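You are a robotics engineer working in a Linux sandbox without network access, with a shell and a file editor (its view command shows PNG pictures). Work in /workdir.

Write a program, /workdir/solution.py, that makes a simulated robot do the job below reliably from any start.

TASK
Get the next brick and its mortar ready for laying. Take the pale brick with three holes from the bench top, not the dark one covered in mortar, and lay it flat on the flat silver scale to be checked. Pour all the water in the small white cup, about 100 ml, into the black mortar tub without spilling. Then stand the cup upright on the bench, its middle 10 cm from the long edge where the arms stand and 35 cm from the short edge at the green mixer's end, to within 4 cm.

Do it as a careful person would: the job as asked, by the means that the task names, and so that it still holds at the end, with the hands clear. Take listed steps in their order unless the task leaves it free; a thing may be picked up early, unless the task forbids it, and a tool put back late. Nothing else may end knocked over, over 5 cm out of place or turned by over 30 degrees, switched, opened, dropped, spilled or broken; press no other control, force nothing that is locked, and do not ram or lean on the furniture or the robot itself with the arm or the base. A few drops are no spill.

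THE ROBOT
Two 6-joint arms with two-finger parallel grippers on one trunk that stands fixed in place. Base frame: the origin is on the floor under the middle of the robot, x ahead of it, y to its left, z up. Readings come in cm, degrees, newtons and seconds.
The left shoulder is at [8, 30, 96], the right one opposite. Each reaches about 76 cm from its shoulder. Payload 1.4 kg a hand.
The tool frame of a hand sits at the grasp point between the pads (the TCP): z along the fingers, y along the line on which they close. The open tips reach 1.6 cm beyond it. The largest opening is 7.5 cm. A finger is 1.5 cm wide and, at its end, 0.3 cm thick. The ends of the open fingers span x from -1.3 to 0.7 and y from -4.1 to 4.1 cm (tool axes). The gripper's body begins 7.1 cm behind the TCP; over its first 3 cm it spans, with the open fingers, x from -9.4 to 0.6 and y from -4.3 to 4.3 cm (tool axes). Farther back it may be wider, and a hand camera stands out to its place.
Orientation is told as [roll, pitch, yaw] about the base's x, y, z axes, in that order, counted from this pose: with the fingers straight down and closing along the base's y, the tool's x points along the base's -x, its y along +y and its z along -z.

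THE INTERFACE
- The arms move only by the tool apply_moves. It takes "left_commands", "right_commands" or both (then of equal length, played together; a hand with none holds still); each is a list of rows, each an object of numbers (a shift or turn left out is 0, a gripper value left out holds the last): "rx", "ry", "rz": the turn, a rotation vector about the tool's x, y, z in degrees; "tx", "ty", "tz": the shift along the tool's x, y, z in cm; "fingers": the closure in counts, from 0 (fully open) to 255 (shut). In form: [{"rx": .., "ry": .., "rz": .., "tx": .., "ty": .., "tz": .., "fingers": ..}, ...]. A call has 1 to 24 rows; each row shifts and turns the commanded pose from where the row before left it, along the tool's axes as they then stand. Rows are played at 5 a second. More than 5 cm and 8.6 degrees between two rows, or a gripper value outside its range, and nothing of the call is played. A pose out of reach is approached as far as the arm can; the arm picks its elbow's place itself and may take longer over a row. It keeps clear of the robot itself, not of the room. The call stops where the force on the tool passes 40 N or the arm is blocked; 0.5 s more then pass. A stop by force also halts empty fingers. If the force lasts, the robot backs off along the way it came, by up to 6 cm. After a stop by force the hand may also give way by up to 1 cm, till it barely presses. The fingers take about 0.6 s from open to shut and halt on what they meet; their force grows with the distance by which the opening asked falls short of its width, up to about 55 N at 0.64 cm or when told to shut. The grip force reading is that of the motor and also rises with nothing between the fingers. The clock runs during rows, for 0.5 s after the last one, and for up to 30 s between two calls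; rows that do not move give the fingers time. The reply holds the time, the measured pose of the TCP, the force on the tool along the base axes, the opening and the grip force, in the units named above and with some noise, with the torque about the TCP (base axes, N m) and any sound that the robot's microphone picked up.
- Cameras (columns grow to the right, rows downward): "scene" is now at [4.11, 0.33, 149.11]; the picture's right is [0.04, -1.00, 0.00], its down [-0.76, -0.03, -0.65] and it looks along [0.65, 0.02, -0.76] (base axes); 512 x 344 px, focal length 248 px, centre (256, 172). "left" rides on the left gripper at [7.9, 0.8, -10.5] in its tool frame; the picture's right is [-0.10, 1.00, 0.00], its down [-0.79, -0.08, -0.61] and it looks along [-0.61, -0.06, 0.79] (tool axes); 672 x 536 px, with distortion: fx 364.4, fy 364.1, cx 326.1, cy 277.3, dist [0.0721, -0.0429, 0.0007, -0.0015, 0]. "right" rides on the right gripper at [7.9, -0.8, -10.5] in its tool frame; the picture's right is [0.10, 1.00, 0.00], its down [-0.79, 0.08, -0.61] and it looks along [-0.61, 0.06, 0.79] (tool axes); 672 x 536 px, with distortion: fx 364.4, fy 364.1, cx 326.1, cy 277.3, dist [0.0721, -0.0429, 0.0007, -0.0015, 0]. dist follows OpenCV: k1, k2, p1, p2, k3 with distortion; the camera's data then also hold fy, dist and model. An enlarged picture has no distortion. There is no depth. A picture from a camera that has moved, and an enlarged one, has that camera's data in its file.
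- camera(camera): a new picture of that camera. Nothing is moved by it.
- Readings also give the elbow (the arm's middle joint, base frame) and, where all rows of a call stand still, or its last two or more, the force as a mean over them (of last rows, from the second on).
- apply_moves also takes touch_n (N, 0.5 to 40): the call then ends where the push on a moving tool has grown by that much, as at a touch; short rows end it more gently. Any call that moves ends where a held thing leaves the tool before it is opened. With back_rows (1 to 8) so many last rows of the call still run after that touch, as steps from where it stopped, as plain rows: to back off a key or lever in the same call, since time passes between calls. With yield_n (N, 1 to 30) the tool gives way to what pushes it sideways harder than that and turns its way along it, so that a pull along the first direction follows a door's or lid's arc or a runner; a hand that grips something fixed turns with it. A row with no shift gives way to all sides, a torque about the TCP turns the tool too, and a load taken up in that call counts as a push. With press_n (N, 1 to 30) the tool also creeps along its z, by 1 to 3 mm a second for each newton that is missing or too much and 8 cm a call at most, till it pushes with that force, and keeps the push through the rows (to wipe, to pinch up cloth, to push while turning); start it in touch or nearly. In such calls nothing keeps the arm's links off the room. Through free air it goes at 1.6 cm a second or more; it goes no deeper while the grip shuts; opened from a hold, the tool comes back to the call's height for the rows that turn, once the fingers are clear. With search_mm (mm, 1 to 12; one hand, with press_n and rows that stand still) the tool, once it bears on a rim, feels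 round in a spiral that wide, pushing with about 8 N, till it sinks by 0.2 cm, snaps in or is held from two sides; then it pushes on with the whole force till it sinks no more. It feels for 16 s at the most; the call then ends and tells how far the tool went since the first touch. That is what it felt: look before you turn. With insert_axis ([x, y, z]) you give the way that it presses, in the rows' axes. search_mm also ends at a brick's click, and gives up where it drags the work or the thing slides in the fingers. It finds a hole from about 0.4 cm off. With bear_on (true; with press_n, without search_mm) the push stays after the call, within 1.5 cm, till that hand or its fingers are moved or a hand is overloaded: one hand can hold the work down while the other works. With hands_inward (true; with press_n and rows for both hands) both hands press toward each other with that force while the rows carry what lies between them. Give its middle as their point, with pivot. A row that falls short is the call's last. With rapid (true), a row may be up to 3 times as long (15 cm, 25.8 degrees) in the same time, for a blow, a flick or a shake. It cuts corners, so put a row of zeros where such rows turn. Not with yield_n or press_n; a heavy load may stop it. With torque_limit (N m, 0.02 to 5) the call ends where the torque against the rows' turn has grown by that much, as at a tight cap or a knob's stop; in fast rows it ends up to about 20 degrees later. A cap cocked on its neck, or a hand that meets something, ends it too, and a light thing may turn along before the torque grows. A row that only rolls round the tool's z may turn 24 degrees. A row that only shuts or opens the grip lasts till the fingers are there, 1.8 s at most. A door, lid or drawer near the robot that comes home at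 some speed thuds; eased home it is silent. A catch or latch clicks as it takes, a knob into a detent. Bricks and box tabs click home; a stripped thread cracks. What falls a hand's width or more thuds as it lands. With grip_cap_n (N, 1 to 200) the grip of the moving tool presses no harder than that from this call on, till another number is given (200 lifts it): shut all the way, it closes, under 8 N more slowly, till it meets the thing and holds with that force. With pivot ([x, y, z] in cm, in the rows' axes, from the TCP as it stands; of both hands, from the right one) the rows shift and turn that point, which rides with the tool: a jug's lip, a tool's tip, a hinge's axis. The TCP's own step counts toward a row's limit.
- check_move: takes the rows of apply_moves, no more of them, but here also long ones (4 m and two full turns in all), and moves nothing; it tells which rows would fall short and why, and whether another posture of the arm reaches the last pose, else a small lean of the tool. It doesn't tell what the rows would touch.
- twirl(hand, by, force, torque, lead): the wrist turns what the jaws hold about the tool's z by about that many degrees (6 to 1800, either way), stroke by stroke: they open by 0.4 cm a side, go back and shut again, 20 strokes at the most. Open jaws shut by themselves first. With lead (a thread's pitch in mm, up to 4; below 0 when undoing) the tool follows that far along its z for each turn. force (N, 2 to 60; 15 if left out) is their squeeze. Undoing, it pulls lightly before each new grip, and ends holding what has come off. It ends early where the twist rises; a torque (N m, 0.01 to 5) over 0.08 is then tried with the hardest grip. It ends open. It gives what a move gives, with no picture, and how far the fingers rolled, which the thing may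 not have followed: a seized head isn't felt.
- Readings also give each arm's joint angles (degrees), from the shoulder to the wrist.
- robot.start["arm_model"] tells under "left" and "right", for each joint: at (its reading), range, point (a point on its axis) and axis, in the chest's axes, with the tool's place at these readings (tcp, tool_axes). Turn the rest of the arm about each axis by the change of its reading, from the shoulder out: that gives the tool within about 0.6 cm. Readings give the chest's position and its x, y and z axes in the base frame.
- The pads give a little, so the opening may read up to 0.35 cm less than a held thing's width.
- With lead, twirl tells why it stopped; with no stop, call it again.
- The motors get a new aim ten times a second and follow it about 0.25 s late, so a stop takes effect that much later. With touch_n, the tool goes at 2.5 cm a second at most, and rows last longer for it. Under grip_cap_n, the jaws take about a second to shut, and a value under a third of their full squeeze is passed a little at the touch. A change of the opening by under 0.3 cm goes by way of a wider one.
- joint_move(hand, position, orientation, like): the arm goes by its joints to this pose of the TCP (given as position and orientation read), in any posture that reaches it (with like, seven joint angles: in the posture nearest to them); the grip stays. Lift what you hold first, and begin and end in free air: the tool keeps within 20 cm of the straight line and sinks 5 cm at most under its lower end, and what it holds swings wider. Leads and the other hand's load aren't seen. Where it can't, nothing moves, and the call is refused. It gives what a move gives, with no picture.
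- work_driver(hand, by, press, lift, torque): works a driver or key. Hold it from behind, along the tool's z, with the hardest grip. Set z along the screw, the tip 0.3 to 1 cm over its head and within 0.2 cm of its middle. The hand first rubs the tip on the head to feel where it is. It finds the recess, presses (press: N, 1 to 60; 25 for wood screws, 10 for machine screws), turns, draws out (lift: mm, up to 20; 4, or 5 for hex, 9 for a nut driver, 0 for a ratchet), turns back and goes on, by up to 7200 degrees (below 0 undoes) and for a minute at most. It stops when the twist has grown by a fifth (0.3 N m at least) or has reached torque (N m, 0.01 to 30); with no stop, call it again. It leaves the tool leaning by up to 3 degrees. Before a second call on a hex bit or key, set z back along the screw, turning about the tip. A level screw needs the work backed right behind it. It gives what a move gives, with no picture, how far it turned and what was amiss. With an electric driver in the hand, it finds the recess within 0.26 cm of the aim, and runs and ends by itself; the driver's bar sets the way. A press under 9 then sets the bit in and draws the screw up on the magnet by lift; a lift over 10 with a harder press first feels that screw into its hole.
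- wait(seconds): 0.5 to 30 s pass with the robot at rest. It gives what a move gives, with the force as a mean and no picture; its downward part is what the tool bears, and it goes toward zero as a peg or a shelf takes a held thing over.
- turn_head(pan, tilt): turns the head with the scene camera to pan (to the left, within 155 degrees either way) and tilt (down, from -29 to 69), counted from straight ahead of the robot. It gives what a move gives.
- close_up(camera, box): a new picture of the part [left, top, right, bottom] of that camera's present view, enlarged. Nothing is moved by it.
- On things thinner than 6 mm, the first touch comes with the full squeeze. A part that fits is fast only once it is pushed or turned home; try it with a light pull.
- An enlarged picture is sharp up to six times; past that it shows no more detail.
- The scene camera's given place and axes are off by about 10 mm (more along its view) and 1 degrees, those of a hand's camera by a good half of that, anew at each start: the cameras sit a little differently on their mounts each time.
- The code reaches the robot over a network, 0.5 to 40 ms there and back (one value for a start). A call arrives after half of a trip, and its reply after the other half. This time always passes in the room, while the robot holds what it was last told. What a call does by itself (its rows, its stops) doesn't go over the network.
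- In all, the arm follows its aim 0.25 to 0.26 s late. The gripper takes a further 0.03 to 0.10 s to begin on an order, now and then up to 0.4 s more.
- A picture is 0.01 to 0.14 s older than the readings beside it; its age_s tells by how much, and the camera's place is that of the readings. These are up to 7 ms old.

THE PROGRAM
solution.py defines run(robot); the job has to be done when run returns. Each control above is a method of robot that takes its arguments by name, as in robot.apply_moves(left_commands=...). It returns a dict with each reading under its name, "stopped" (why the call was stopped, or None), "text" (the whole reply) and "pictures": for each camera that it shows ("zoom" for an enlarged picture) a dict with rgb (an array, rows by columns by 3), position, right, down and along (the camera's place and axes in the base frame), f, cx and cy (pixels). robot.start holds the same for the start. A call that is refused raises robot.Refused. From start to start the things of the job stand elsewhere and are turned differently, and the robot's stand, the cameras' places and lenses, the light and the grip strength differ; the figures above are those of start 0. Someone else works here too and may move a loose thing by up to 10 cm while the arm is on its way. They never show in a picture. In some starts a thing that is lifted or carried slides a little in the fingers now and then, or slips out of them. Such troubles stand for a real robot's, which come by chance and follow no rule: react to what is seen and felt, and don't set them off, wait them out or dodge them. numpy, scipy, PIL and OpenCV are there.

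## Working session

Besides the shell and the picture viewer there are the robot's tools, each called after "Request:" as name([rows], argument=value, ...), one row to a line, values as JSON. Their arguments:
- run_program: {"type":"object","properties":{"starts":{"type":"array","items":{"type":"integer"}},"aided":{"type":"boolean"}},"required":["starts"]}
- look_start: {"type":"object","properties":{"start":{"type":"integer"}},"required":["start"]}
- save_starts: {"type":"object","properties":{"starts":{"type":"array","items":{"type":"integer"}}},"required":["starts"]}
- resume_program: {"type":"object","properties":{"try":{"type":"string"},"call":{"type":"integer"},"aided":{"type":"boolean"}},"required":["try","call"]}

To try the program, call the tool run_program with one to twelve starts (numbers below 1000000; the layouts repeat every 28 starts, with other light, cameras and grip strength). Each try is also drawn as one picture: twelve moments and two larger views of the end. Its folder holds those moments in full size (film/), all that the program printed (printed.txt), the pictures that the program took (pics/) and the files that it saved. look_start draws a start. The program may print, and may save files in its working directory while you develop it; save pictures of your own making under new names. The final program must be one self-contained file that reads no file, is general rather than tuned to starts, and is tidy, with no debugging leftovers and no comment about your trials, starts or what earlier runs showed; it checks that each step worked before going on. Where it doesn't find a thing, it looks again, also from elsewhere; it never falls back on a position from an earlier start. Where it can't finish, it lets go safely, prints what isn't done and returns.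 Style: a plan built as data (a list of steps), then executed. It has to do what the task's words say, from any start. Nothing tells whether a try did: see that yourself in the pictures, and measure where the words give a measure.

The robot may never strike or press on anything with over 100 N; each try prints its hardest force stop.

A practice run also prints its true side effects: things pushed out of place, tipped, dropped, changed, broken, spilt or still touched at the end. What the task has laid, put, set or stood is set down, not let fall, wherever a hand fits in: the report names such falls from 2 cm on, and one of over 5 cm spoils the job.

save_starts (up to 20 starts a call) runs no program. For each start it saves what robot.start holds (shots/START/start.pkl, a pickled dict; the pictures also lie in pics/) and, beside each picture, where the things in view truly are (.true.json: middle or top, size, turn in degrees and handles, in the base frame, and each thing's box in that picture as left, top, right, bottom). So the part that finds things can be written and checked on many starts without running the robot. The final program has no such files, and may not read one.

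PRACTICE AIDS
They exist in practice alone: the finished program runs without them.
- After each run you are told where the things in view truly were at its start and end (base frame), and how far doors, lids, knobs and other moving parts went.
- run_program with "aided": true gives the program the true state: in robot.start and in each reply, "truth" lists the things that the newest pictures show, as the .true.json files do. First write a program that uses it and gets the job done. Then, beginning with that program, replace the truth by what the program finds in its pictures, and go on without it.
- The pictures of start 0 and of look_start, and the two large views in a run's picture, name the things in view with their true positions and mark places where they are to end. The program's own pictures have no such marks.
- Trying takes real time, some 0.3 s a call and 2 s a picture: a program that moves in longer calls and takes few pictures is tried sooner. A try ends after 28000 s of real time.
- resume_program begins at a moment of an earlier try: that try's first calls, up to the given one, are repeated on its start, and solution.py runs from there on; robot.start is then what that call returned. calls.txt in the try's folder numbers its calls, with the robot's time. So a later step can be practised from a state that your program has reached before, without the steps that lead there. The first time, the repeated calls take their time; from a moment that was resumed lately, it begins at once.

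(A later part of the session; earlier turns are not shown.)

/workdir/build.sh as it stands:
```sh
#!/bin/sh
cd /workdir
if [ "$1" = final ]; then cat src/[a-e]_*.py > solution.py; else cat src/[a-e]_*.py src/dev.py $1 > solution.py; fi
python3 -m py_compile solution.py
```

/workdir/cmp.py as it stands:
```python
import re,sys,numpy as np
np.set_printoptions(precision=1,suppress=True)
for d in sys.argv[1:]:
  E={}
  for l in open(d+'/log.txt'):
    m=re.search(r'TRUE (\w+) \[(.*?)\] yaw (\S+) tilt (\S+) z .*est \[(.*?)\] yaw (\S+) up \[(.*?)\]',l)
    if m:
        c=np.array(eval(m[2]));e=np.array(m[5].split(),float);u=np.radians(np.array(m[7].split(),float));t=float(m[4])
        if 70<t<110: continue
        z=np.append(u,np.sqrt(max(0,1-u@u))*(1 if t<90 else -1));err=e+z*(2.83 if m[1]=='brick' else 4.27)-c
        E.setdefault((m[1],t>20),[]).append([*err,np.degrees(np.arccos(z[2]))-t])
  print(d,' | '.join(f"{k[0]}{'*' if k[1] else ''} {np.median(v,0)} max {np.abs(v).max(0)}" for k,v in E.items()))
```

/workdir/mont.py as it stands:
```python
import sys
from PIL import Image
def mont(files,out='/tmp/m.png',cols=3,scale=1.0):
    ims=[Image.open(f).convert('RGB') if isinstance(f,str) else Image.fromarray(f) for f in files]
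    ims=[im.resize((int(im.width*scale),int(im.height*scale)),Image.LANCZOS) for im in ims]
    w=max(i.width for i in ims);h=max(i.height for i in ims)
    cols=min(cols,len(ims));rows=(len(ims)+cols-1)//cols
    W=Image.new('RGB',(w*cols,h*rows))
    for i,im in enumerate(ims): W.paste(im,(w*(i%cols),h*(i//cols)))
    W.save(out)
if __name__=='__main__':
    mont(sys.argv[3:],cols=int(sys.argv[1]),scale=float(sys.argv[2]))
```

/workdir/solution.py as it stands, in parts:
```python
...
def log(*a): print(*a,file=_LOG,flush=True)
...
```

Request:
run_program(starts=[44,72,118,168], aided=true)

```text
start 44: the program ran to its end; ended at 193 s after 129 calls; force stops 0; side effects: none; picture: runs/035_start44/film.png
truly, at the start (base frame, cm): chipped brick middle [55.2, -26.7, 90.8], turned 92.0 degrees; kitchen scale middle [55.0, -2.4, 88.9], turned -92.0 degrees; dosing cup middle [46.7, 17.1, 92.3], turned -74.0 degrees; mortar tub middle [60.0, 17.5, 92.8], turned -90.0 degrees; bench front strip top [50.5, -8.0, 88.0], turned -90.0 degrees; kitchen scale tare button middle [46.1, -8.5, 89.9], slid to -0.0 (shut 0.0, open 0.2); gauging trowel middle [48.0, -60.5, 90.8], turned -90.0 degrees; top tool chest drawer middle [55.2, 31.5, 64.6], slid to 0.0 (shut 0.0, open 37.5); belt start button middle [70.4, -40.6, 94.3], slid to -0.0 (shut 0.0, open 0.4); measuring jug middle [73.0, 25.6, 95.2], turned 90.0 degrees; belt stop button middle [70.4, -47.2, 94.3], slid to -0.0 (shut 0.0, open 0.4); second tool chest drawer middle [55.2, 31.5, 51.0], slid to 0.0 (shut 0.0, open 37.5)
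truly, at the end (base frame, cm): chipped brick middle [52.7, -3.2, 92.6], turned 108.0 degrees; kitchen scale middle [55.0, -2.4, 88.9], turned -92.0 degrees; dosing cup middle [47.6, 40.3, 92.3], turned -43.0 degrees; mortar tub middle [60.0, 17.5, 92.8], turned -90.0 degrees; bench front strip top [50.5, -8.0, 88.0], turned -90.0 degrees; gauging trowel middle [48.0, -60.5, 90.8], turned -90.0 degrees
truly, parts that move: kitchen scale tare button slides from 0 (shut) to 2 (open) mm: -0 at the start, -0 to -0 on the way, -0 at the end; top tool chest drawer slides from 0 (shut) to 375 (open) mm: 0 at the start, 0 to 0 on the way, 0 at the end; belt start button slides from 0 (shut) to 4 (open) mm: -0 at the start, -0 to -0 on the way, -0 at the end; belt stop button slides from 0 (shut) to 4 (open) mm: -0 at the start, -0 to -0 on the way, -0 at the end; second tool chest drawer slides from 0 (shut) to 375 (open) mm: 0 at the start, 0 to 0 on the way, 0 at the end; belt direction switch turns from -35 (shut) to 35 (open) degrees: -35 at the start, -35 to -35 on the way, -35 at the end; belt speed switch turns from -35 (shut) to 35 (open) degrees: -35 at the start, -35 to -35 on the way, -35 at the end; emergency stop slides from 0 (shut) to 7 (open) mm: 0 at the start, 0 to 0 on the way, 0 at the end
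All done.

start 72: the program ran to its end; ended at 229 s after 142 calls; force stops 0; side effects: none; picture: runs/035_start72/film.png
truly, at the start (base frame, cm): chipped brick middle [55.2, -26.7, 90.8], turned 92.0 degrees; kitchen scale middle [55.0, -2.4, 88.9], turned -92.0 degrees; dosing cup middle [46.7, 17.1, 92.3], turned -74.0 degrees; mortar tub middle [60.0, 17.5, 92.8], turned -90.0 degrees; bench front strip top [50.5, -8.0, 88.0], turned -90.0 degrees; kitchen scale tare button middle [46.1, -8.5, 89.9], slid to -0.0 (shut 0.0, open 0.2); top tool chest drawer middle [55.2, 31.5, 64.6], slid to 0.0 (shut 0.0, open 37.5); belt start button middle [70.4, -40.6, 94.3], slid to -0.0 (shut 0.0, open 0.4); measuring jug middle [73.0, 25.6, 95.2], turned 90.0 degrees; belt stop button middle [70.4, -47.2, 94.3], slid to -0.0 (shut 0.0, open 0.4); second tool chest drawer middle [55.2, 31.5, 51.0], slid to 0.0 (shut 0.0, open 37.5)
truly, at the end (base frame, cm): chipped brick middle [53.0, -3.4, 92.6], turned 108.0 degrees; kitchen scale middle [55.0, -2.4, 88.9], turned -92.0 degrees; dosing cup middle [48.2, 40.2, 92.3], turned -44.0 degrees; mortar tub middle [60.0, 17.5, 92.8], turned -90.0 degrees; bench front strip top [50.5, -8.0, 88.0], turned -90.0 degrees; gauging trowel middle [48.0, -60.5, 90.8], turned -90.0 degrees
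truly, parts that move: kitchen scale tare button slides from 0 (shut) to 2 (open) mm: -0 at the start, -0 to -0 on the way, -0 at the end; top tool chest drawer slides from 0 (shut) to 375 (open) mm: 0 at the start, 0 to 0 on the way, 0 at the end; belt start button slides from 0 (shut) to 4 (open) mm: -0 at the start, -0 to -0 on the way, -0 at the end; belt stop button slides from 0 (shut) to 4 (open) mm: -0 at the start, -0 to -0 on the way, -0 at the end; second tool chest drawer slides from 0 (shut) to 375 (open) mm: 0 at the start, 0 to 0 on the way, 0 at the end; belt direction switch turns from -35 (shut) to 35 (open) degrees: -35 at the start, -35 to -35 on the way, -35 at the end; belt speed switch turns from -35 (shut) to 35 (open) degrees: -35 at the start, -35 to -35 on the way, -35 at the end; emergency stop slides from 0 (shut) to 7 (open) mm: 0 at the start, 0 to 0 on the way, 0 at the end
lay the pale brick flat on the scale: the brick is no longer before the hand
All done.

start 118: the program ran to its end; ended at 198 s after 134 calls; force stops 0; side effects: none; picture: runs/035_start118/film.png
truly, at the start (base frame, cm): chipped brick middle [51.4, -32.0, 90.8], turned 165.0 degrees; kitchen scale middle [56.0, -5.5, 88.9], turned -90.0 degrees; dosing cup middle [46.0, 19.1, 92.3], turned -132.0 degrees; mortar tub middle [60.0, 14.5, 92.8], turned -90.0 degrees; bench front strip top [50.5, -8.0, 88.0], turned -90.0 degrees; kitchen scale tare button middle [47.3, -12.0, 89.9], slid to -0.0 (shut 0.0, open 0.2); gauging trowel middle [48.0, -60.5, 90.8], turned -90.0 degrees; top tool chest drawer middle [55.2, 31.5, 64.6], slid to 0.0 (shut 0.0, open 37.5); measuring jug middle [73.0, 22.6, 95.2], turned 90.0 degrees; second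 tool chest drawer middle [55.2, 31.5, 51.0], slid to 0.0 (shut 0.0, open 37.5)
truly, at the end (base frame, cm): chipped brick middle [54.3, -5.6, 92.6], turned 170.0 degrees; kitchen scale middle [56.0, -5.5, 88.9], turned -90.0 degrees; dosing cup middle [47.5, 40.1, 92.3], turned -109.0 degrees; mortar tub middle [60.0, 14.5, 92.8], turned -90.0 degrees; gauging trowel middle [48.0, -60.5, 90.8], turned -90.0 degrees
truly, parts that move: kitchen scale tare button slides from 0 (shut) to 2 (open) mm: -0 at the start, -0 to -0 on the way, -0 at the end; top tool chest drawer slides from 0 (shut) to 375 (open) mm: 0 at the start, 0 to 0 on the way, 0 at the end; second tool chest drawer slides from 0 (shut) to 375 (open) mm: 0 at the start, 0 to 0 on the way, 0 at the end; belt start button slides from 0 (shut) to 4 (open) mm: -0 at the start, -0 to -0 on the way, -0 at the end; belt direction switch turns from -35 (shut) to 35 (open) degrees: -35 at the start, -35 to -35 on the way, -35 at the end; belt speed switch turns from -35 (shut) to 35 (open) degrees: -35 at the start, -35 to -35 on the way, -35 at the end; emergency stop slides from 0 (shut) to 7 (open) mm: 0 at the start, 0 to 0 on the way, 0 at the end; feed power switch turns from 0 (shut) to 90 (open) degrees: 90 at the start, 90 to 90 on the way, 90 at the end
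All done.

start 168: the program ran to its end; ended at 213 s after 140 calls; force stops 0; side effects: none; picture: runs/035_start168/film.png
truly, at the start (base frame, cm): chipped brick middle [58.9, -31.5, 90.8], turned 114.0 degrees; kitchen scale middle [56.0, -7.4, 88.9], turned -90.0 degrees; dosing cup middle [43.6, 12.2, 92.3], turned -92.0 degrees; mortar tub middle [60.0, 12.6, 92.8], turned -90.0 degrees; bench front strip top [50.5, -28.0, 88.0], turned -90.0 degrees; kitchen scale tare button middle [47.3, -13.9, 89.9], slid to -0.0 (shut 0.0, open 0.2); top tool chest drawer middle [55.2, 11.5, 64.6], slid to 0.0 (shut 0.0, open 37.5); measuring jug middle [73.0, 20.6, 95.2], turned 90.0 degrees
truly, at the end (base frame, cm): chipped brick middle [55.4, -7.3, 92.6], turned 110.0 degrees; kitchen scale middle [56.0, -7.4, 88.9], turned -90.0 degrees; dosing cup middle [47.6, 19.8, 92.3], turned -81.0 degrees; mortar tub middle [60.0, 12.6, 92.8], turned -90.0 degrees; bench front strip top [50.5, -28.0, 88.0], turned -90.0 degrees; gauging trowel middle [48.0, -80.5, 90.8], turned -90.0 degrees
truly, parts that move: kitchen scale tare button slides from 0 (shut) to 2 (open) mm: -0 at the start, -0 to -0 on the way, -0 at the end; top tool chest drawer slides from 0 (shut) to 375 (open) mm: 0 at the start, 0 to 0 on the way, 0 at the end; mixer switch turns from -60 (shut) to 60 (open) degrees: -60 at the start, -60 to -60 on the way, -60 at the end; belt start button slides from 0 (shut) to 4 (open) mm: -0 at the start, -0 to -0 on the way, -0 at the end; belt direction switch turns from -35 (shut) to 35 (open) degrees: -35 at the start, -35 to -35 on the way, -35 at the end; emergency stop slides from 0 (shut) to 7 (open) mm: 0 at the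 start, 0 to 0 on the way, 0 at the end; belt speed switch turns from -35 (shut) to 35 (open) degrees: -35 at the start, -35 to -35 on the way, -35 at the end; feed power switch turns from 0 (shut) to 90 (open) degrees: 90 at the start, 90 to 90 on the way, 90 at the end
lay the pale brick flat on the scale: the brick is no longer where it was seen
All done.
```

```bash
cd /workdir && python3 cmp.py runs/035_* | sed 's/  */ /g'; for d in runs/035_*; do echo $d; awk '/== take cup/{exit} {print}' $d/log.txt | grep '==\|!!' | sed 's/  */ /g; s/\[ /[/g; s/ \]/]/g; s/up \[0. 0.\]//' | cut -c1-110; grep -A1 -m1 '== put' $d/log.txt | tail -1 | sed 's/  */ /g'; done
```

```text
runs/035_start118 brick [-0.2 0.3 0.5 -0.7] max [0.3 0.4 0.6 2.2] | cup [ 0.2 -0.3 -0.1 -0.1] max [0.5 0.5 0.6 2.3] | cup* [-0. 0.1 0.7 -0.1] max [0.3 0.3 1.1 1.1]
runs/035_start168 brick [-0.2 0.1 0.5 -0.7] max [0.4 0.2 0.8 1.9] | cup [-0.2 -0.1 -0.1 -1.5] max [0.3 0.3 0.2 1.9] | cup* [-0.1 -0. 0.2 1. ] max [0.2 0.1 0.4 1.6]
runs/035_start44 brick [-0.1 0.2 0.4 -0.5] max [0.2 0.3 0.6 1.4] | cup [-0.1 -0.2 -0.1 -0.5] max [0.2 0.3 0.3 1.5] | cup* [-0.3 -0.2 0.7 0.7] max [0.3 0.3 1.2 1.6]
runs/035_start72 brick [-0.2 0.3 0.4 -0.5] max [0.3 0.4 0.7 0.9] | cup [-0.1 -0.2 -0.1 -1. ] max [0.4 0.3 0.2 2. ] | cup* [-0.3 -0.1 0.8 1.5] max [0.3 0.2 1.2 2.6]
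runs/035_start118
== take brick right w2.9 [0.11 3.06 5.1] lean 34.0 roll 0.0 [51.37 -32.07 88.] yaw 165.5 
== put [53.58 -5.62 89.7] yaw 170.0 
== release True [54.19 -5.31 90.52] yaw 170.0 up [-0.9 -0.1]
 mv r 76.8 p [53.12 -8.58 97.53] dq [-0.2 5.3 3.9 7.9 1.1 1.5] F [-10.0, -6.4, -20.0] gap 3.03 lee 15 
runs/035_start168
== take brick right w2.1 [2.65 0.17 5.1] lean 30.0 roll 0.0 [58.68 -31.53 88.] yaw 114.3 
== release False [57.44 -32.32 95.64] yaw 113.7 up [-0.4 0.1]
== take brick right w2.1 [2.65 0.14 5.1] lean 32.0 roll 0.0 [57.51 -38.39 88.] yaw 113.4 
== put [54.59 -7.47 89.7] yaw 110.0 
== release True [55.17 -7.17 90.67] yaw 109.7 up [-0.7 -0.3]
 mv r 97.4 p [53.54 -5.03 97.63] dq [-0.2 5. 4.5 6.8 3.3 -1. ] F [-7.6, -4.9, -19.8] gap 2.18 lee 12 
runs/035_start44
== take brick right w2.1 [-2.65 0.17 5.1] lean 30.0 roll 0.0 [55.1 -26.54 88.] yaw 92.1 
== put [52.5 -3.42 89.7] yaw 107.9 
== release True [52.8 -3.05 90.55] yaw 107.9 up [-0. -0.4]
 mv r 80.3 p [53.2 -5.91 97.47] dq [ 0. 5.1 4.4 7.4 -1.4 1.3] F [-1.6, -1.1, -16.0] gap 2.19 lee 12 
runs/035_start72
== take brick right w2.1 [-2.65 0.17 5.1] lean 30.0 roll 0.0 [55.09 -26.51 88.] yaw 92.2 
== release False [54.53 -26.56 91.86] yaw 92.1 up [-0.7 0.2]
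== take brick right w2.1 [-2.65 0.17 5.1] lean 30.0 roll 0.0 [48.69 -25.56 88.] yaw 90.6 
== put [52.47 -3.38 89.7] yaw 107.9 
== release True [52.87 -3. 90.58] yaw 108.0 up [-0.1 -0.4]
 mv r 113.2 p [53.07 -6.03 97.86] dq [-0.3 5.2 3.3 7.7 -1.2 1.1] F [2.5, -0.4, -13.9] gap 2.17 lee 11 
```

```bash
cd /workdir && ./build.sh final && cp solution.py final_v2.py && awk 'length>112{print FNR": "length}' solution.py; grep -c "log(" solution.py; grep -n "truth\|pickle\|open(" solution.py
```

```text
1
```

Request:
run_program(starts=[18,19,20,21,22,23,24,25,26,27])

```text
start 18: the program ran to its end; ended at 377 s after 254 calls; force stops 0; side effects: none; picture: runs/036_start18/film.png
truly, at the start (base frame, cm): chipped brick middle [55.2, -38.2, 90.8], turned -61.0 degrees; kitchen scale middle [56.0, -15.0, 88.9], turned -90.0 degrees; dosing cup middle [45.7, 9.6, 92.3], turned -81.0 degrees; mortar tub middle [60.0, 5.0, 92.8], turned -90.0 degrees; bench front strip top [50.5, -28.0, 88.0], turned -90.0 degrees; gauging trowel middle [48.0, -80.5, 90.8], turned -90.0 degrees; top tool chest drawer middle [55.2, 11.5, 64.6], slid to 0.0 (shut 0.0, open 37.5)
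truly, at the end (base frame, cm): chipped brick middle [54.9, -15.8, 92.6], turned -61.0 degrees; kitchen scale middle [56.0, -15.0, 88.9], turned -90.0 degrees; dosing cup middle [47.2, 19.7, 92.3], turned -66.0 degrees; mortar tub middle [59.9, 4.9, 92.8], turned -89.0 degrees; bench front strip top [50.5, -28.0, 88.0], turned -90.0 degrees; gauging trowel middle [48.0, -80.5, 90.8], turned -90.0 degrees
truly, parts that move: top tool chest drawer slides from 0 (shut) to 375 (open) mm: 0 at the start, 0 to 0 on the way, 0 at the end; kitchen scale tare button slides from 0 (shut) to 2 (open) mm: -0 at the start, -0 to -0 on the way, -0 at the end; belt direction switch turns from -35 (shut) to 35 (open) degrees: -35 at the start, -35 to -35 on the way, -35 at the end; belt speed switch turns from -35 (shut) to 35 (open) degrees: -35 at the start, -35 to -35 on the way, -35 at the end; emergency stop slides from 0 (shut) to 7 (open) mm: 0 at the start, 0 to 0 on the way, 0 at the end; feed power switch turns from 0 (shut) to 90 (open) degrees: 90 at the start, 90 to 90 on the way, 90 at the end; second tool chest drawer slides from 0 (shut) to 375 (open) mm: 0 at the start, 0 to 0 on the way, 0 at the end; mixer switch turns from -60 (shut) to 60 (open) degrees: -60 at the start, -60 to -60 on the way, -60 at the end
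lay the pale brick flat on the scale: the brick is no longer before the hand
pour the cup's water into the mortar tub: the cup does not follow the arm
All done.

start 19: the program ran to its end; ended at 200 s after 135 calls; force stops 0; side effects: none; picture: runs/036_start19/film.png
truly, at the start (base frame, cm): chipped brick middle [49.3, -34.0, 90.8], turned 91.0 degrees; kitchen scale middle [52.6, -8.1, 88.9], turned 173.0 degrees; dosing cup middle [42.9, 18.4, 92.3], turned 29.0 degrees; mortar tub middle [60.0, 14.1, 92.8], turned -90.0 degrees; bench front strip top [50.5, -18.0, 88.0], turned -90.0 degrees; top tool chest drawer middle [55.2, 21.5, 64.6], slid to 0.0 (shut 0.0, open 37.5); measuring jug middle [73.0, 22.2, 95.2], turned 90.0 degrees
truly, at the end (base frame, cm): chipped brick middle [52.5, -8.9, 92.6], turned 73.0 degrees; kitchen scale middle [52.6, -8.1, 88.9], turned 173.0 degrees; dosing cup middle [47.6, 29.9, 92.3], turned 52.0 degrees; mortar tub middle [60.0, 14.1, 92.8], turned -90.0 degrees; gauging trowel middle [48.0, -70.5, 90.8], turned -90.0 degrees
truly, parts that move: top tool chest drawer slides from 0 (shut) to 375 (open) mm: 0 at the start, 0 to 0 on the way, 0 at the end; belt direction switch turns from -35 (shut) to 35 (open) degrees: -35 at the start, -35 to -35 on the way, -35 at the end; belt speed switch turns from -35 (shut) to 35 (open) degrees: -35 at the start, -35 to -35 on the way, -35 at the end; kitchen scale tare button slides from 0 (shut) to 2 (open) mm: -0 at the start, -0 to -0 on the way, -0 at the end; emergency stop slides from 0 (shut) to 7 (open) mm: 0 at the start, 0 to 0 on the way, 0 at the end; feed power switch turns from 0 (shut) to 90 (open) degrees: 90 at the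 start, 90 to 90 on the way, 90 at the end; belt stop button slides from 0 (shut) to 4 (open) mm: -0 at the start, -0 to -0 on the way, -0 at the end; belt start button slides from 0 (shut) to 4 (open) mm: -0 at the start, -0 to -0 on the way, -0 at the end
All done.

start 20: the program ran to its end; ended at 199 s after 135 calls; force stops 0; side effects: none; picture: runs/036_start20/film.png
truly, at the start (base frame, cm): chipped brick middle [54.6, -41.6, 90.8], turned -157.0 degrees; kitchen scale middle [56.2, -18.7, 88.9], turned -166.0 degrees; dosing cup middle [45.0, 5.4, 92.3], turned -90.0 degrees; mortar tub middle [60.0, 7.4, 92.8], turned -90.0 degrees; bench front strip top [50.5, -33.0, 88.0], turned -90.0 degrees; gauging trowel middle [48.0, -85.5, 90.8], turned -90.0 degrees; top tool chest drawer middle [55.2, 6.5, 64.6], slid to 0.0 (shut 0.0, open 37.5)
truly, at the end (base frame, cm): chipped brick middle [56.2, -18.2, 92.6], turned -167.0 degrees; kitchen scale middle [56.2, -18.7, 88.9], turned -166.0 degrees; dosing cup middle [47.8, 14.3, 92.3], turned -77.0 degrees; mortar tub middle [60.0, 7.4, 92.8], turned -90.0 degrees; bench front strip top [50.5, -33.0, 88.0], turned -90.0 degrees; gauging trowel middle [48.0, -85.5, 90.8], turned -90.0 degrees
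truly, parts that move: top tool chest drawer slides from 0 (shut) to 375 (open) mm: 0 at the start, 0 to 0 on the way, 0 at the end; mixer switch turns from -60 (shut) to 60 (open) degrees: -60 at the start, -60 to -60 on the way, -60 at the end; kitchen scale tare button slides from 0 (shut) to 2 (open) mm: -0 at the start, -0 to -0 on the way, -0 at the end; belt direction switch turns from -35 (shut) to 35 (open) degrees: -35 at the start, -35 to -35 on the way, -35 at the end; belt speed switch turns from -35 (shut) to 35 (open) degrees: -35 at the start, -35 to -35 on the way, -35 at the end; emergency stop slides from 0 (shut) to 7 (open) mm: 0 at the start, 0 to 0 on the way, 0 at the end; second tool chest drawer slides from 0 (shut) to 375 (open) mm: 0 at the start, 0 to 0 on the way, 0 at the end; mixer paddle turns from 0 (shut) to 360 (open) degrees: -0 at the start, -0 to -0 on the way, -0 at the end
All done.

start 21: the program ran to its end; ended at 225 s after 152 calls; force stops 0; side effects: none; picture: runs/036_start21/film.png
truly, at the start (base frame, cm): chipped brick middle [53.1, -43.1, 90.8], turned -168.0 degrees; kitchen scale middle [51.9, -21.8, 88.9], turned 89.0 degrees; dosing cup middle [43.3, 0.2, 92.3], turned -86.0 degrees; mortar tub middle [60.0, 0.9, 92.8], turned -90.0 degrees; bench front strip top [50.5, -28.0, 88.0], turned -90.0 degrees; gauging trowel middle [48.0, -80.5, 90.8], turned -90.0 degrees; top tool chest drawer middle [55.2, 11.5, 64.6], slid to 0.0 (shut 0.0, open 37.5)
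truly, at the end (base frame, cm): chipped brick middle [51.6, -22.3, 92.6], turned 168.0 degrees; kitchen scale middle [51.9, -21.8, 88.9], turned 89.0 degrees; dosing cup middle [47.5, 20.4, 92.3], turned -62.0 degrees; mortar tub middle [60.0, 0.9, 92.8], turned -90.0 degrees; gauging trowel middle [48.0, -80.5, 90.8], turned -90.0 degrees
truly, parts that move: top tool chest drawer slides from 0 (shut) to 375 (open) mm: 0 at the start, 0 to 0 on the way, 0 at the end; mixer switch turns from -60 (shut) to 60 (open) degrees: -60 at the start, -60 to -60 on the way, -60 at the end; kitchen scale tare button slides from 0 (shut) to 2 (open) mm: -0 at the start, -0 to -0 on the way, -0 at the end; belt start button slides from 0 (shut) to 4 (open) mm: -0 at the start, -0 to -0 on the way, -0 at the end; belt direction switch turns from -35 (shut) to 35 (open) degrees: -35 at the start, -35 to -35 on the way, -35 at the end; belt speed switch turns from -35 (shut) to 35 (open) degrees: -35 at the start, -35 to -35 on the way, -35 at the end; emergency stop slides from 0 (shut) to 7 (open) mm: 0 at the start, 0 to 0 on the way, 0 at the end; feed power switch turns from 0 (shut) to 90 (open) degrees: 90 at the start, 90 to 90 on the way, 90 at the end
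lay the pale brick flat on the scale: the brick is no longer where it was seen
All done.

start 22: the program ran to its end; ended at 261 s after 180 calls; force stops 0; side effects: none; picture: runs/036_start22/film.png
truly, at the start (base frame, cm): chipped brick middle [42.8, -46.7, 90.8], turned 93.0 degrees; kitchen scale middle [56.0, -25.1, 88.9], turned -90.0 degrees; dosing cup middle [42.2, -7.8, 92.3], turned -7.0 degrees; mortar tub middle [60.0, -5.1, 92.8], turned -90.0 degrees; bench front strip top [50.5, -23.0, 88.0], turned -90.0 degrees; gauging trowel middle [48.0, -75.5, 90.8], turned -90.0 degrees; top tool chest drawer middle [55.2, 16.5, 64.6], slid to 0.0 (shut 0.0, open 37.5)
truly, at the end (base frame, cm): chipped brick middle [56.3, -25.3, 92.6], turned 90.0 degrees; kitchen scale middle [56.0, -25.1, 88.9], turned -90.0 degrees; dosing cup middle [47.5, 25.1, 92.3], turned 30.0 degrees; mortar tub middle [60.0, -5.1, 92.8], turned -90.0 degrees; bench front strip top [50.5, -23.0, 88.0], turned -90.0 degrees; gauging trowel middle [48.0, -75.5, 90.8], turned -90.0 degrees; kitchen scale tare button middle [47.3, -31.6, 89.9], slid to -0.0 (shut 0.0, open 0.2)
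truly, parts that move: top tool chest drawer slides from 0 (shut) to 375 (open) mm: 0 at the start, 0 to 0 on the way, 0 at the end; kitchen scale tare button slides from 0 (shut) to 2 (open) mm: -0 at the start, -0 to -0 on the way, -0 at the end; belt start button slides from 0 (shut) to 4 (open) mm: -0 at the start, -0 to -0 on the way, -0 at the end; belt stop button slides from 0 (shut) to 4 (open) mm: -0 at the start, -0 to -0 on the way, -0 at the end; belt direction switch turns from -35 (shut) to 35 (open) degrees: -35 at the start, -35 to -35 on the way, -35 at the end; belt speed switch turns from -35 (shut) to 35 (open) degrees: -35 at the start, -35 to -35 on the way, -35 at the end; emergency stop slides from 0 (shut) to 7 (open) mm: 0 at the start, 0 to 0 on the way, 0 at the end; feed power switch turns from 0 (shut) to 90 (open) degrees: 90 at the start, 90 to 90 on the way, 90 at the end
All done.

start 23: the program ran to its end; ended at 220 s after 147 calls; force stops 0; side effects: none; picture: runs/036_start23/film.png
truly, at the start (base frame, cm): chipped brick middle [58.6, -32.8, 90.8], turned 25.0 degrees; kitchen scale middle [56.0, -13.3, 88.9], turned -90.0 degrees; dosing cup middle [45.0, 4.7, 92.3], turned -90.0 degrees; mortar tub middle [60.0, 6.7, 92.8], turned -90.0 degrees; bench front strip top [50.5, -33.0, 88.0], turned -90.0 degrees; top tool chest drawer middle [55.2, 6.5, 64.6], slid to 0.0 (shut 0.0, open 37.5)
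truly, at the end (base frame, cm): chipped brick middle [54.2, -11.6, 92.6], turned 0.0 degrees; kitchen scale middle [56.0, -13.3, 88.9], turned -90.0 degrees; dosing cup middle [45.2, 16.2, 92.3], turned -68.0 degrees; mortar tub middle [57.3, 10.1, 92.8], turned -91.0 degrees; bench front strip top [50.5, -33.0, 88.0], turned -90.0 degrees; gauging trowel middle [48.0, -85.5, 90.8], turned -90.0 degrees
truly, parts that move: top tool chest drawer slides from 0 (shut) to 375 (open) mm: 0 at the start, 0 to 0 on the way, 0 at the end; mixer switch turns from -60 (shut) to 60 (open) degrees: -60 at the start, -60 to -60 on the way, -60 at the end; kitchen scale tare button slides from 0 (shut) to 2 (open) mm: -0 at the start, -0 to -0 on the way, -0 at the end; belt start button slides from 0 (shut) to 4 (open) mm: -0 at the start, -0 to -0 on the way, -0 at the end; belt direction switch turns from -35 (shut) to 35 (open) degrees: -35 at the start, -35 to -35 on the way, -35 at the end; emergency stop slides from 0 (shut) to 7 (open) mm: 0 at the start, 0 to 0 on the way, 0 at the end; second tool chest drawer slides from 0 (shut) to 375 (open) mm: 0 at the start, 0 to 0 on the way, 0 at the end; mixer paddle turns from 0 (shut) to 360 (open) degrees: -0 at the start, -0 to -0 on the way, -0 at the end
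All done.

start 24: the program ran to its end; ended at 306 s after 222 calls; force stops 0; side effects: none; picture: runs/036_start24/film.png
truly, at the start (base frame, cm): chipped brick middle [49.9, -48.1, 90.8], turned -180.0 degrees; kitchen scale middle [48.8, -30.0, 88.9], turned -87.0 degrees; dosing cup middle [39.7, 1.2, 92.3], turned -141.0 degrees; mortar tub middle [55.0, -5.3, 92.8], turned -90.0 degrees; bench front strip top [45.5, -33.0, 88.0], turned -90.0 degrees; gauging trowel middle [43.0, -85.5, 90.8], turned -90.0 degrees; kitchen scale tare button middle [40.4, -36.9, 89.9], slid to -0.0 (shut 0.0, open 0.2); top tool chest drawer middle [50.2, 6.5, 64.6], slid to 0.0 (shut 0.0, open 37.5); belt start button middle [65.4, -65.6, 94.3], slid to -0.0 (shut 0.0, open 0.4); belt stop button middle [65.4, -72.2, 94.3], slid to -0.0 (shut 0.0, open 0.4); mixing bowl middle [74.0, 36.0, 96.5], turned -90.0 degrees
truly, at the end (base frame, cm): chipped brick middle [48.7, -29.9, 92.6], turned 143.0 degrees; kitchen scale middle [48.8, -30.0, 88.9], turned -87.0 degrees; dosing cup middle [42.6, 15.1, 92.3], turned -122.0 degrees; mortar tub middle [55.0, -5.3, 92.8], turned -90.0 degrees; gauging trowel middle [43.0, -85.5, 90.8], turned -90.0 degrees; kitchen scale tare button middle [40.4, -36.9, 89.9], slid to -0.0 (shut 0.0, open 0.2); belt start button middle [65.4, -65.6, 94.3], slid to -0.0 (shut 0.0, open 0.4)
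truly, parts that move: kitchen scale tare button slides from 0 (shut) to 2 (open) mm: -0 at the start, -0 to -0 on the way, -0 at the end; top tool chest drawer slides from 0 (shut) to 375 (open) mm: 0 at the start, 0 to 0 on the way, 0 at the end; belt start button slides from 0 (shut) to 4 (open) mm: -0 at the start, -0 to -0 on the way, -0 at the end; belt stop button slides from 0 (shut) to 4 (open) mm: -0 at the start, -0 to -0 on the way, -0 at the end; mixer switch turns from -60 (shut) to 60 (open) degrees: -60 at the start, -60 to -60 on the way, -60 at the end; mixer paddle turns from 0 (shut) to 360 (open) degrees: -0 at the start, -0 to -0 on the way, -0 at the end; belt direction switch turns from -35 (shut) to 35 (open) degrees: -35 at the start, -35 to -35 on the way, -35 at the end; belt speed switch turns from -35 (shut) to 35 (open) degrees: -35 at the start, -35 to -35 on the way, -35 at the end
lay the pale brick flat on the scale: the brick cannot be brought over the scale as it is held
All done.

start 25: the program ran to its end; ended at 200 s after 138 calls; force stops 0; side effects: none; picture: runs/036_start25/film.png
truly, at the start (base frame, cm): chipped brick middle [45.9, -37.6, 90.8], turned -16.0 degrees; kitchen scale middle [44.5, -15.1, 88.9], turned 83.0 degrees; dosing cup middle [37.4, 10.1, 92.3], turned -34.0 degrees; mortar tub middle [55.0, 8.0, 92.8], turned -90.0 degrees; bench front strip top [45.5, -13.0, 88.0], turned -90.0 degrees; gauging trowel middle [43.0, -65.5, 90.8], turned -90.0 degrees; measuring jug middle [68.0, 16.1, 95.2], turned 90.0 degrees; belt start button middle [65.4, -45.6, 94.3], slid to -0.0 (shut 0.0, open 0.4); belt stop button middle [65.4, -52.2, 94.3], slid to -0.0 (shut 0.0,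 open 0.4); top tool chest drawer middle [50.2, 26.5, 64.6], slid to 0.0 (shut 0.0, open 37.5)
truly, at the end (base frame, cm): chipped brick middle [44.7, -15.6, 92.6], turned -16.0 degrees; kitchen scale middle [44.5, -15.1, 88.9], turned 83.0 degrees; dosing cup middle [43.7, 33.9, 92.3], turned 9.0 degrees; mortar tub middle [55.0, 8.0, 92.8], turned -90.0 degrees; gauging trowel middle [43.0, -65.5, 90.8], turned -90.0 degrees; wire brush middle [61.5, -71.0, 90.0], turned -90.0 degrees; belt stop button middle [65.4, -52.2, 94.3], slid to -0.0 (shut 0.0, open 0.4)
truly, parts that move: belt start button slides from 0 (shut) to 4 (open) mm: -0 at the start, -0 to -0 on the way, -0 at the end; belt stop button slides from 0 (shut) to 4 (open) mm: -0 at the start, -0 to -0 on the way, -0 at the end; top tool chest drawer slides from 0 (shut) to 375 (open) mm: 0 at the start, 0 to 0 on the way, 0 at the end; belt direction switch turns from -35 (shut) to 35 (open) degrees: -35 at the start, -35 to -35 on the way, -35 at the end; belt speed switch turns from -35 (shut) to 35 (open) degrees: -35 at the start, -35 to -35 on the way, -35 at the end; kitchen scale tare button slides from 0 (shut) to 2 (open) mm: -0 at the start, -0 to -0 on the way, -0 at the end; emergency stop slides from 0 (shut) to 7 (open) mm: 0 at the start, 0 to 0 on the way, 0 at the end; feed power switch turns from 0 (shut) to 90 (open) degrees: 90 at the start, 90 to 90 on the way, 90 at the end
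All done.

start 26: the program ran to its end; ended at 245 s after 155 calls; force stops 0; side effects: none; picture: runs/036_start26/film.png
truly, at the start (base frame, cm): chipped brick middle [49.6, -25.1, 90.8], turned -70.0 degrees; kitchen scale middle [51.0, -1.3, 88.9], turned -90.0 degrees; dosing cup middle [39.7, 17.9, 92.3], turned -177.0 degrees; mortar tub middle [55.0, 18.7, 92.8], turned -90.0 degrees; bench front strip top [45.5, -23.0, 88.0], turned -90.0 degrees; kitchen scale tare button middle [42.3, -7.8, 89.9], slid to -0.0 (shut 0.0, open 0.2); top tool chest drawer middle [50.2, 16.5, 64.6], slid to 0.0 (shut 0.0, open 37.5); measuring jug middle [68.0, 26.8, 95.2], turned 90.0 degrees; belt start button middle [65.4, -55.6, 94.3], slid to -0.0 (shut 0.0, open 0.4); second tool chest drawer middle [50.2, 16.5, 51.0], slid to 0.0 (shut 0.0, open 37.5)
truly, at the end (base frame, cm): chipped brick middle [50.1, -1.1, 92.6], turned -51.0 degrees; kitchen scale middle [51.0, -1.3, 88.9], turned -90.0 degrees; dosing cup middle [42.8, 24.6, 92.3], turned -167.0 degrees; mortar tub middle [55.0, 18.7, 92.8], turned -90.0 degrees; bench front strip top [45.5, -23.0, 88.0], turned -90.0 degrees; gauging trowel middle [43.0, -75.5, 90.8], turned -90.0 degrees; belt stop button middle [65.4, -62.2, 94.3], slid to -0.0 (shut 0.0, open 0.4)
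truly, parts that move: kitchen scale tare button slides from 0 (shut) to 2 (open) mm: -0 at the start, -0 to -0 on the way, -0 at the end; top tool chest drawer slides from 0 (shut) to 375 (open) mm: 0 at the start, 0 to 0 on the way, 0 at the end; belt start button slides from 0 (shut) to 4 (open) mm: -0 at the start, -0 to -0 on the way, -0 at the end; second tool chest drawer slides from 0 (shut) to 375 (open) mm: 0 at the start, 0 to 0 on the way, 0 at the end; mixer switch turns from -60 (shut) to 60 (open) degrees: -60 at the start, -60 to -60 on the way, -60 at the end; belt stop button slides from 0 (shut) to 4 (open) mm: -0 at the start, -0 to -0 on the way, -0 at the end; belt direction switch turns from -35 (shut) to 35 (open) degrees: -35 at the start, -35 to -35 on the way, -35 at the end; mixer paddle turns from 0 (shut) to 360 (open) degrees: -0 at the start, -0 to -0 on the way, -0 at the end
lay the pale brick flat on the scale: the brick is no longer where it was seen
lay the pale brick flat on the scale: the right arm stopped: stopped in row 14 (right hand): the held thing left the tool; the commanded pose is now the measured one
All done.

start 27: the program ran to its end; ended at 200 s after 138 calls; force stops 0; side effects: none; picture: runs/036_start27/film.png
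truly, at the start (base frame, cm): chipped brick middle [41.9, -43.8, 90.8], turned -32.0 degrees; kitchen scale middle [51.0, -17.2, 88.9], turned -90.0 degrees; dosing cup middle [39.3, 3.7, 92.3], turned -13.0 degrees; mortar tub middle [55.0, 2.8, 92.8], turned -90.0 degrees; bench front strip top [45.5, -28.0, 88.0], turned -90.0 degrees; gauging trowel middle [43.0, -80.5, 90.8], turned -90.0 degrees; top tool chest drawer middle [50.2, 11.5, 64.6], slid to 0.0 (shut 0.0, open 37.5); measuring jug middle [68.0, 10.8, 95.2], turned 90.0 degrees; belt direction switch middle [71.7, -60.6, 94.4], turned to -35.0 degrees (shut -35.0, open 35.0); belt speed switch middle [71.7, -67.2, 94.4], turned to -35.0 degrees (shut -35.0, open 35.0)
truly, at the end (base frame, cm): chipped brick middle [50.4, -16.6, 92.6], turned -20.0 degrees; kitchen scale middle [51.0, -17.2, 88.9], turned -90.0 degrees; dosing cup middle [42.7, 19.5, 92.3], turned 9.0 degrees; mortar tub middle [55.0, 2.8, 92.8], turned -90.0 degrees; bench front strip top [45.5, -28.0, 88.0], turned -90.0 degrees; gauging trowel middle [43.0, -80.5, 90.8], turned -90.0 degrees
truly, parts that move: top tool chest drawer slides from 0 (shut) to 375 (open) mm: 0 at the start, 0 to 0 on the way, 0 at the end; belt direction switch turns from -35 (shut) to 35 (open) degrees: -35 at the start, -35 to -35 on the way, -35 at the end; belt speed switch turns from -35 (shut) to 35 (open) degrees: -35 at the start, -35 to -35 on the way, -35 at the end; mixer switch turns from -60 (shut) to 60 (open) degrees: -60 at the start, -60 to -60 on the way, -60 at the end; mixer paddle turns from 0 (shut) to 360 (open) degrees: -0 at the start, -0 to -0 on the way, -0 at the end; kitchen scale tare button slides from 0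 (shut) to 2 (open) mm: -0 at the start, -0 to -0 on the way, -0 at the end; emergency stop slides from 0 (shut) to 7 (open) mm: 0 at the start, 0 to 0 on the way, 0 at the end; belt start button slides from 0 (shut) to 4 (open) mm: -0 at the start, -0 to -0 on the way, -0 at the end
All done.
```

```bash
cd /workdir && ls runs | tail -12 && cmp solution.py final_v2.py && echo same; cat ends.py; for s in 18 23 24 26; do echo "=== $s"; cat runs/036_start$s/printed.txt; done
```

```text
035_start44
035_start72
036_start18
036_start19
036_start20
036_start21
036_start22
036_start23
036_start24
036_start25
036_start26
036_start27
same
import glob,sys
from mont import mont
fs=[]
for d in sys.argv[1:]:
    z=sorted(glob.glob(f'{d}/pics/*zoom.png'));fs+=[z[-3],z[-1]]
mont(fs,cols=4,scale=.7)
=== 18
lay the pale brick flat on the scale: the brick is no longer before the hand
pour the cup's water into the mortar tub: the cup does not follow the arm
All done.
=== 23
All done.
=== 24
lay the pale brick flat on the scale: the brick cannot be brought over the scale as it is held
All done.
=== 26
lay the pale brick flat on the scale: the brick is no longer where it was seen
lay the pale brick flat on the scale: the right arm stopped: stopped in row 14 (right hand): the held thing left the tool; the commanded pose is now the measured one
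All done.
```

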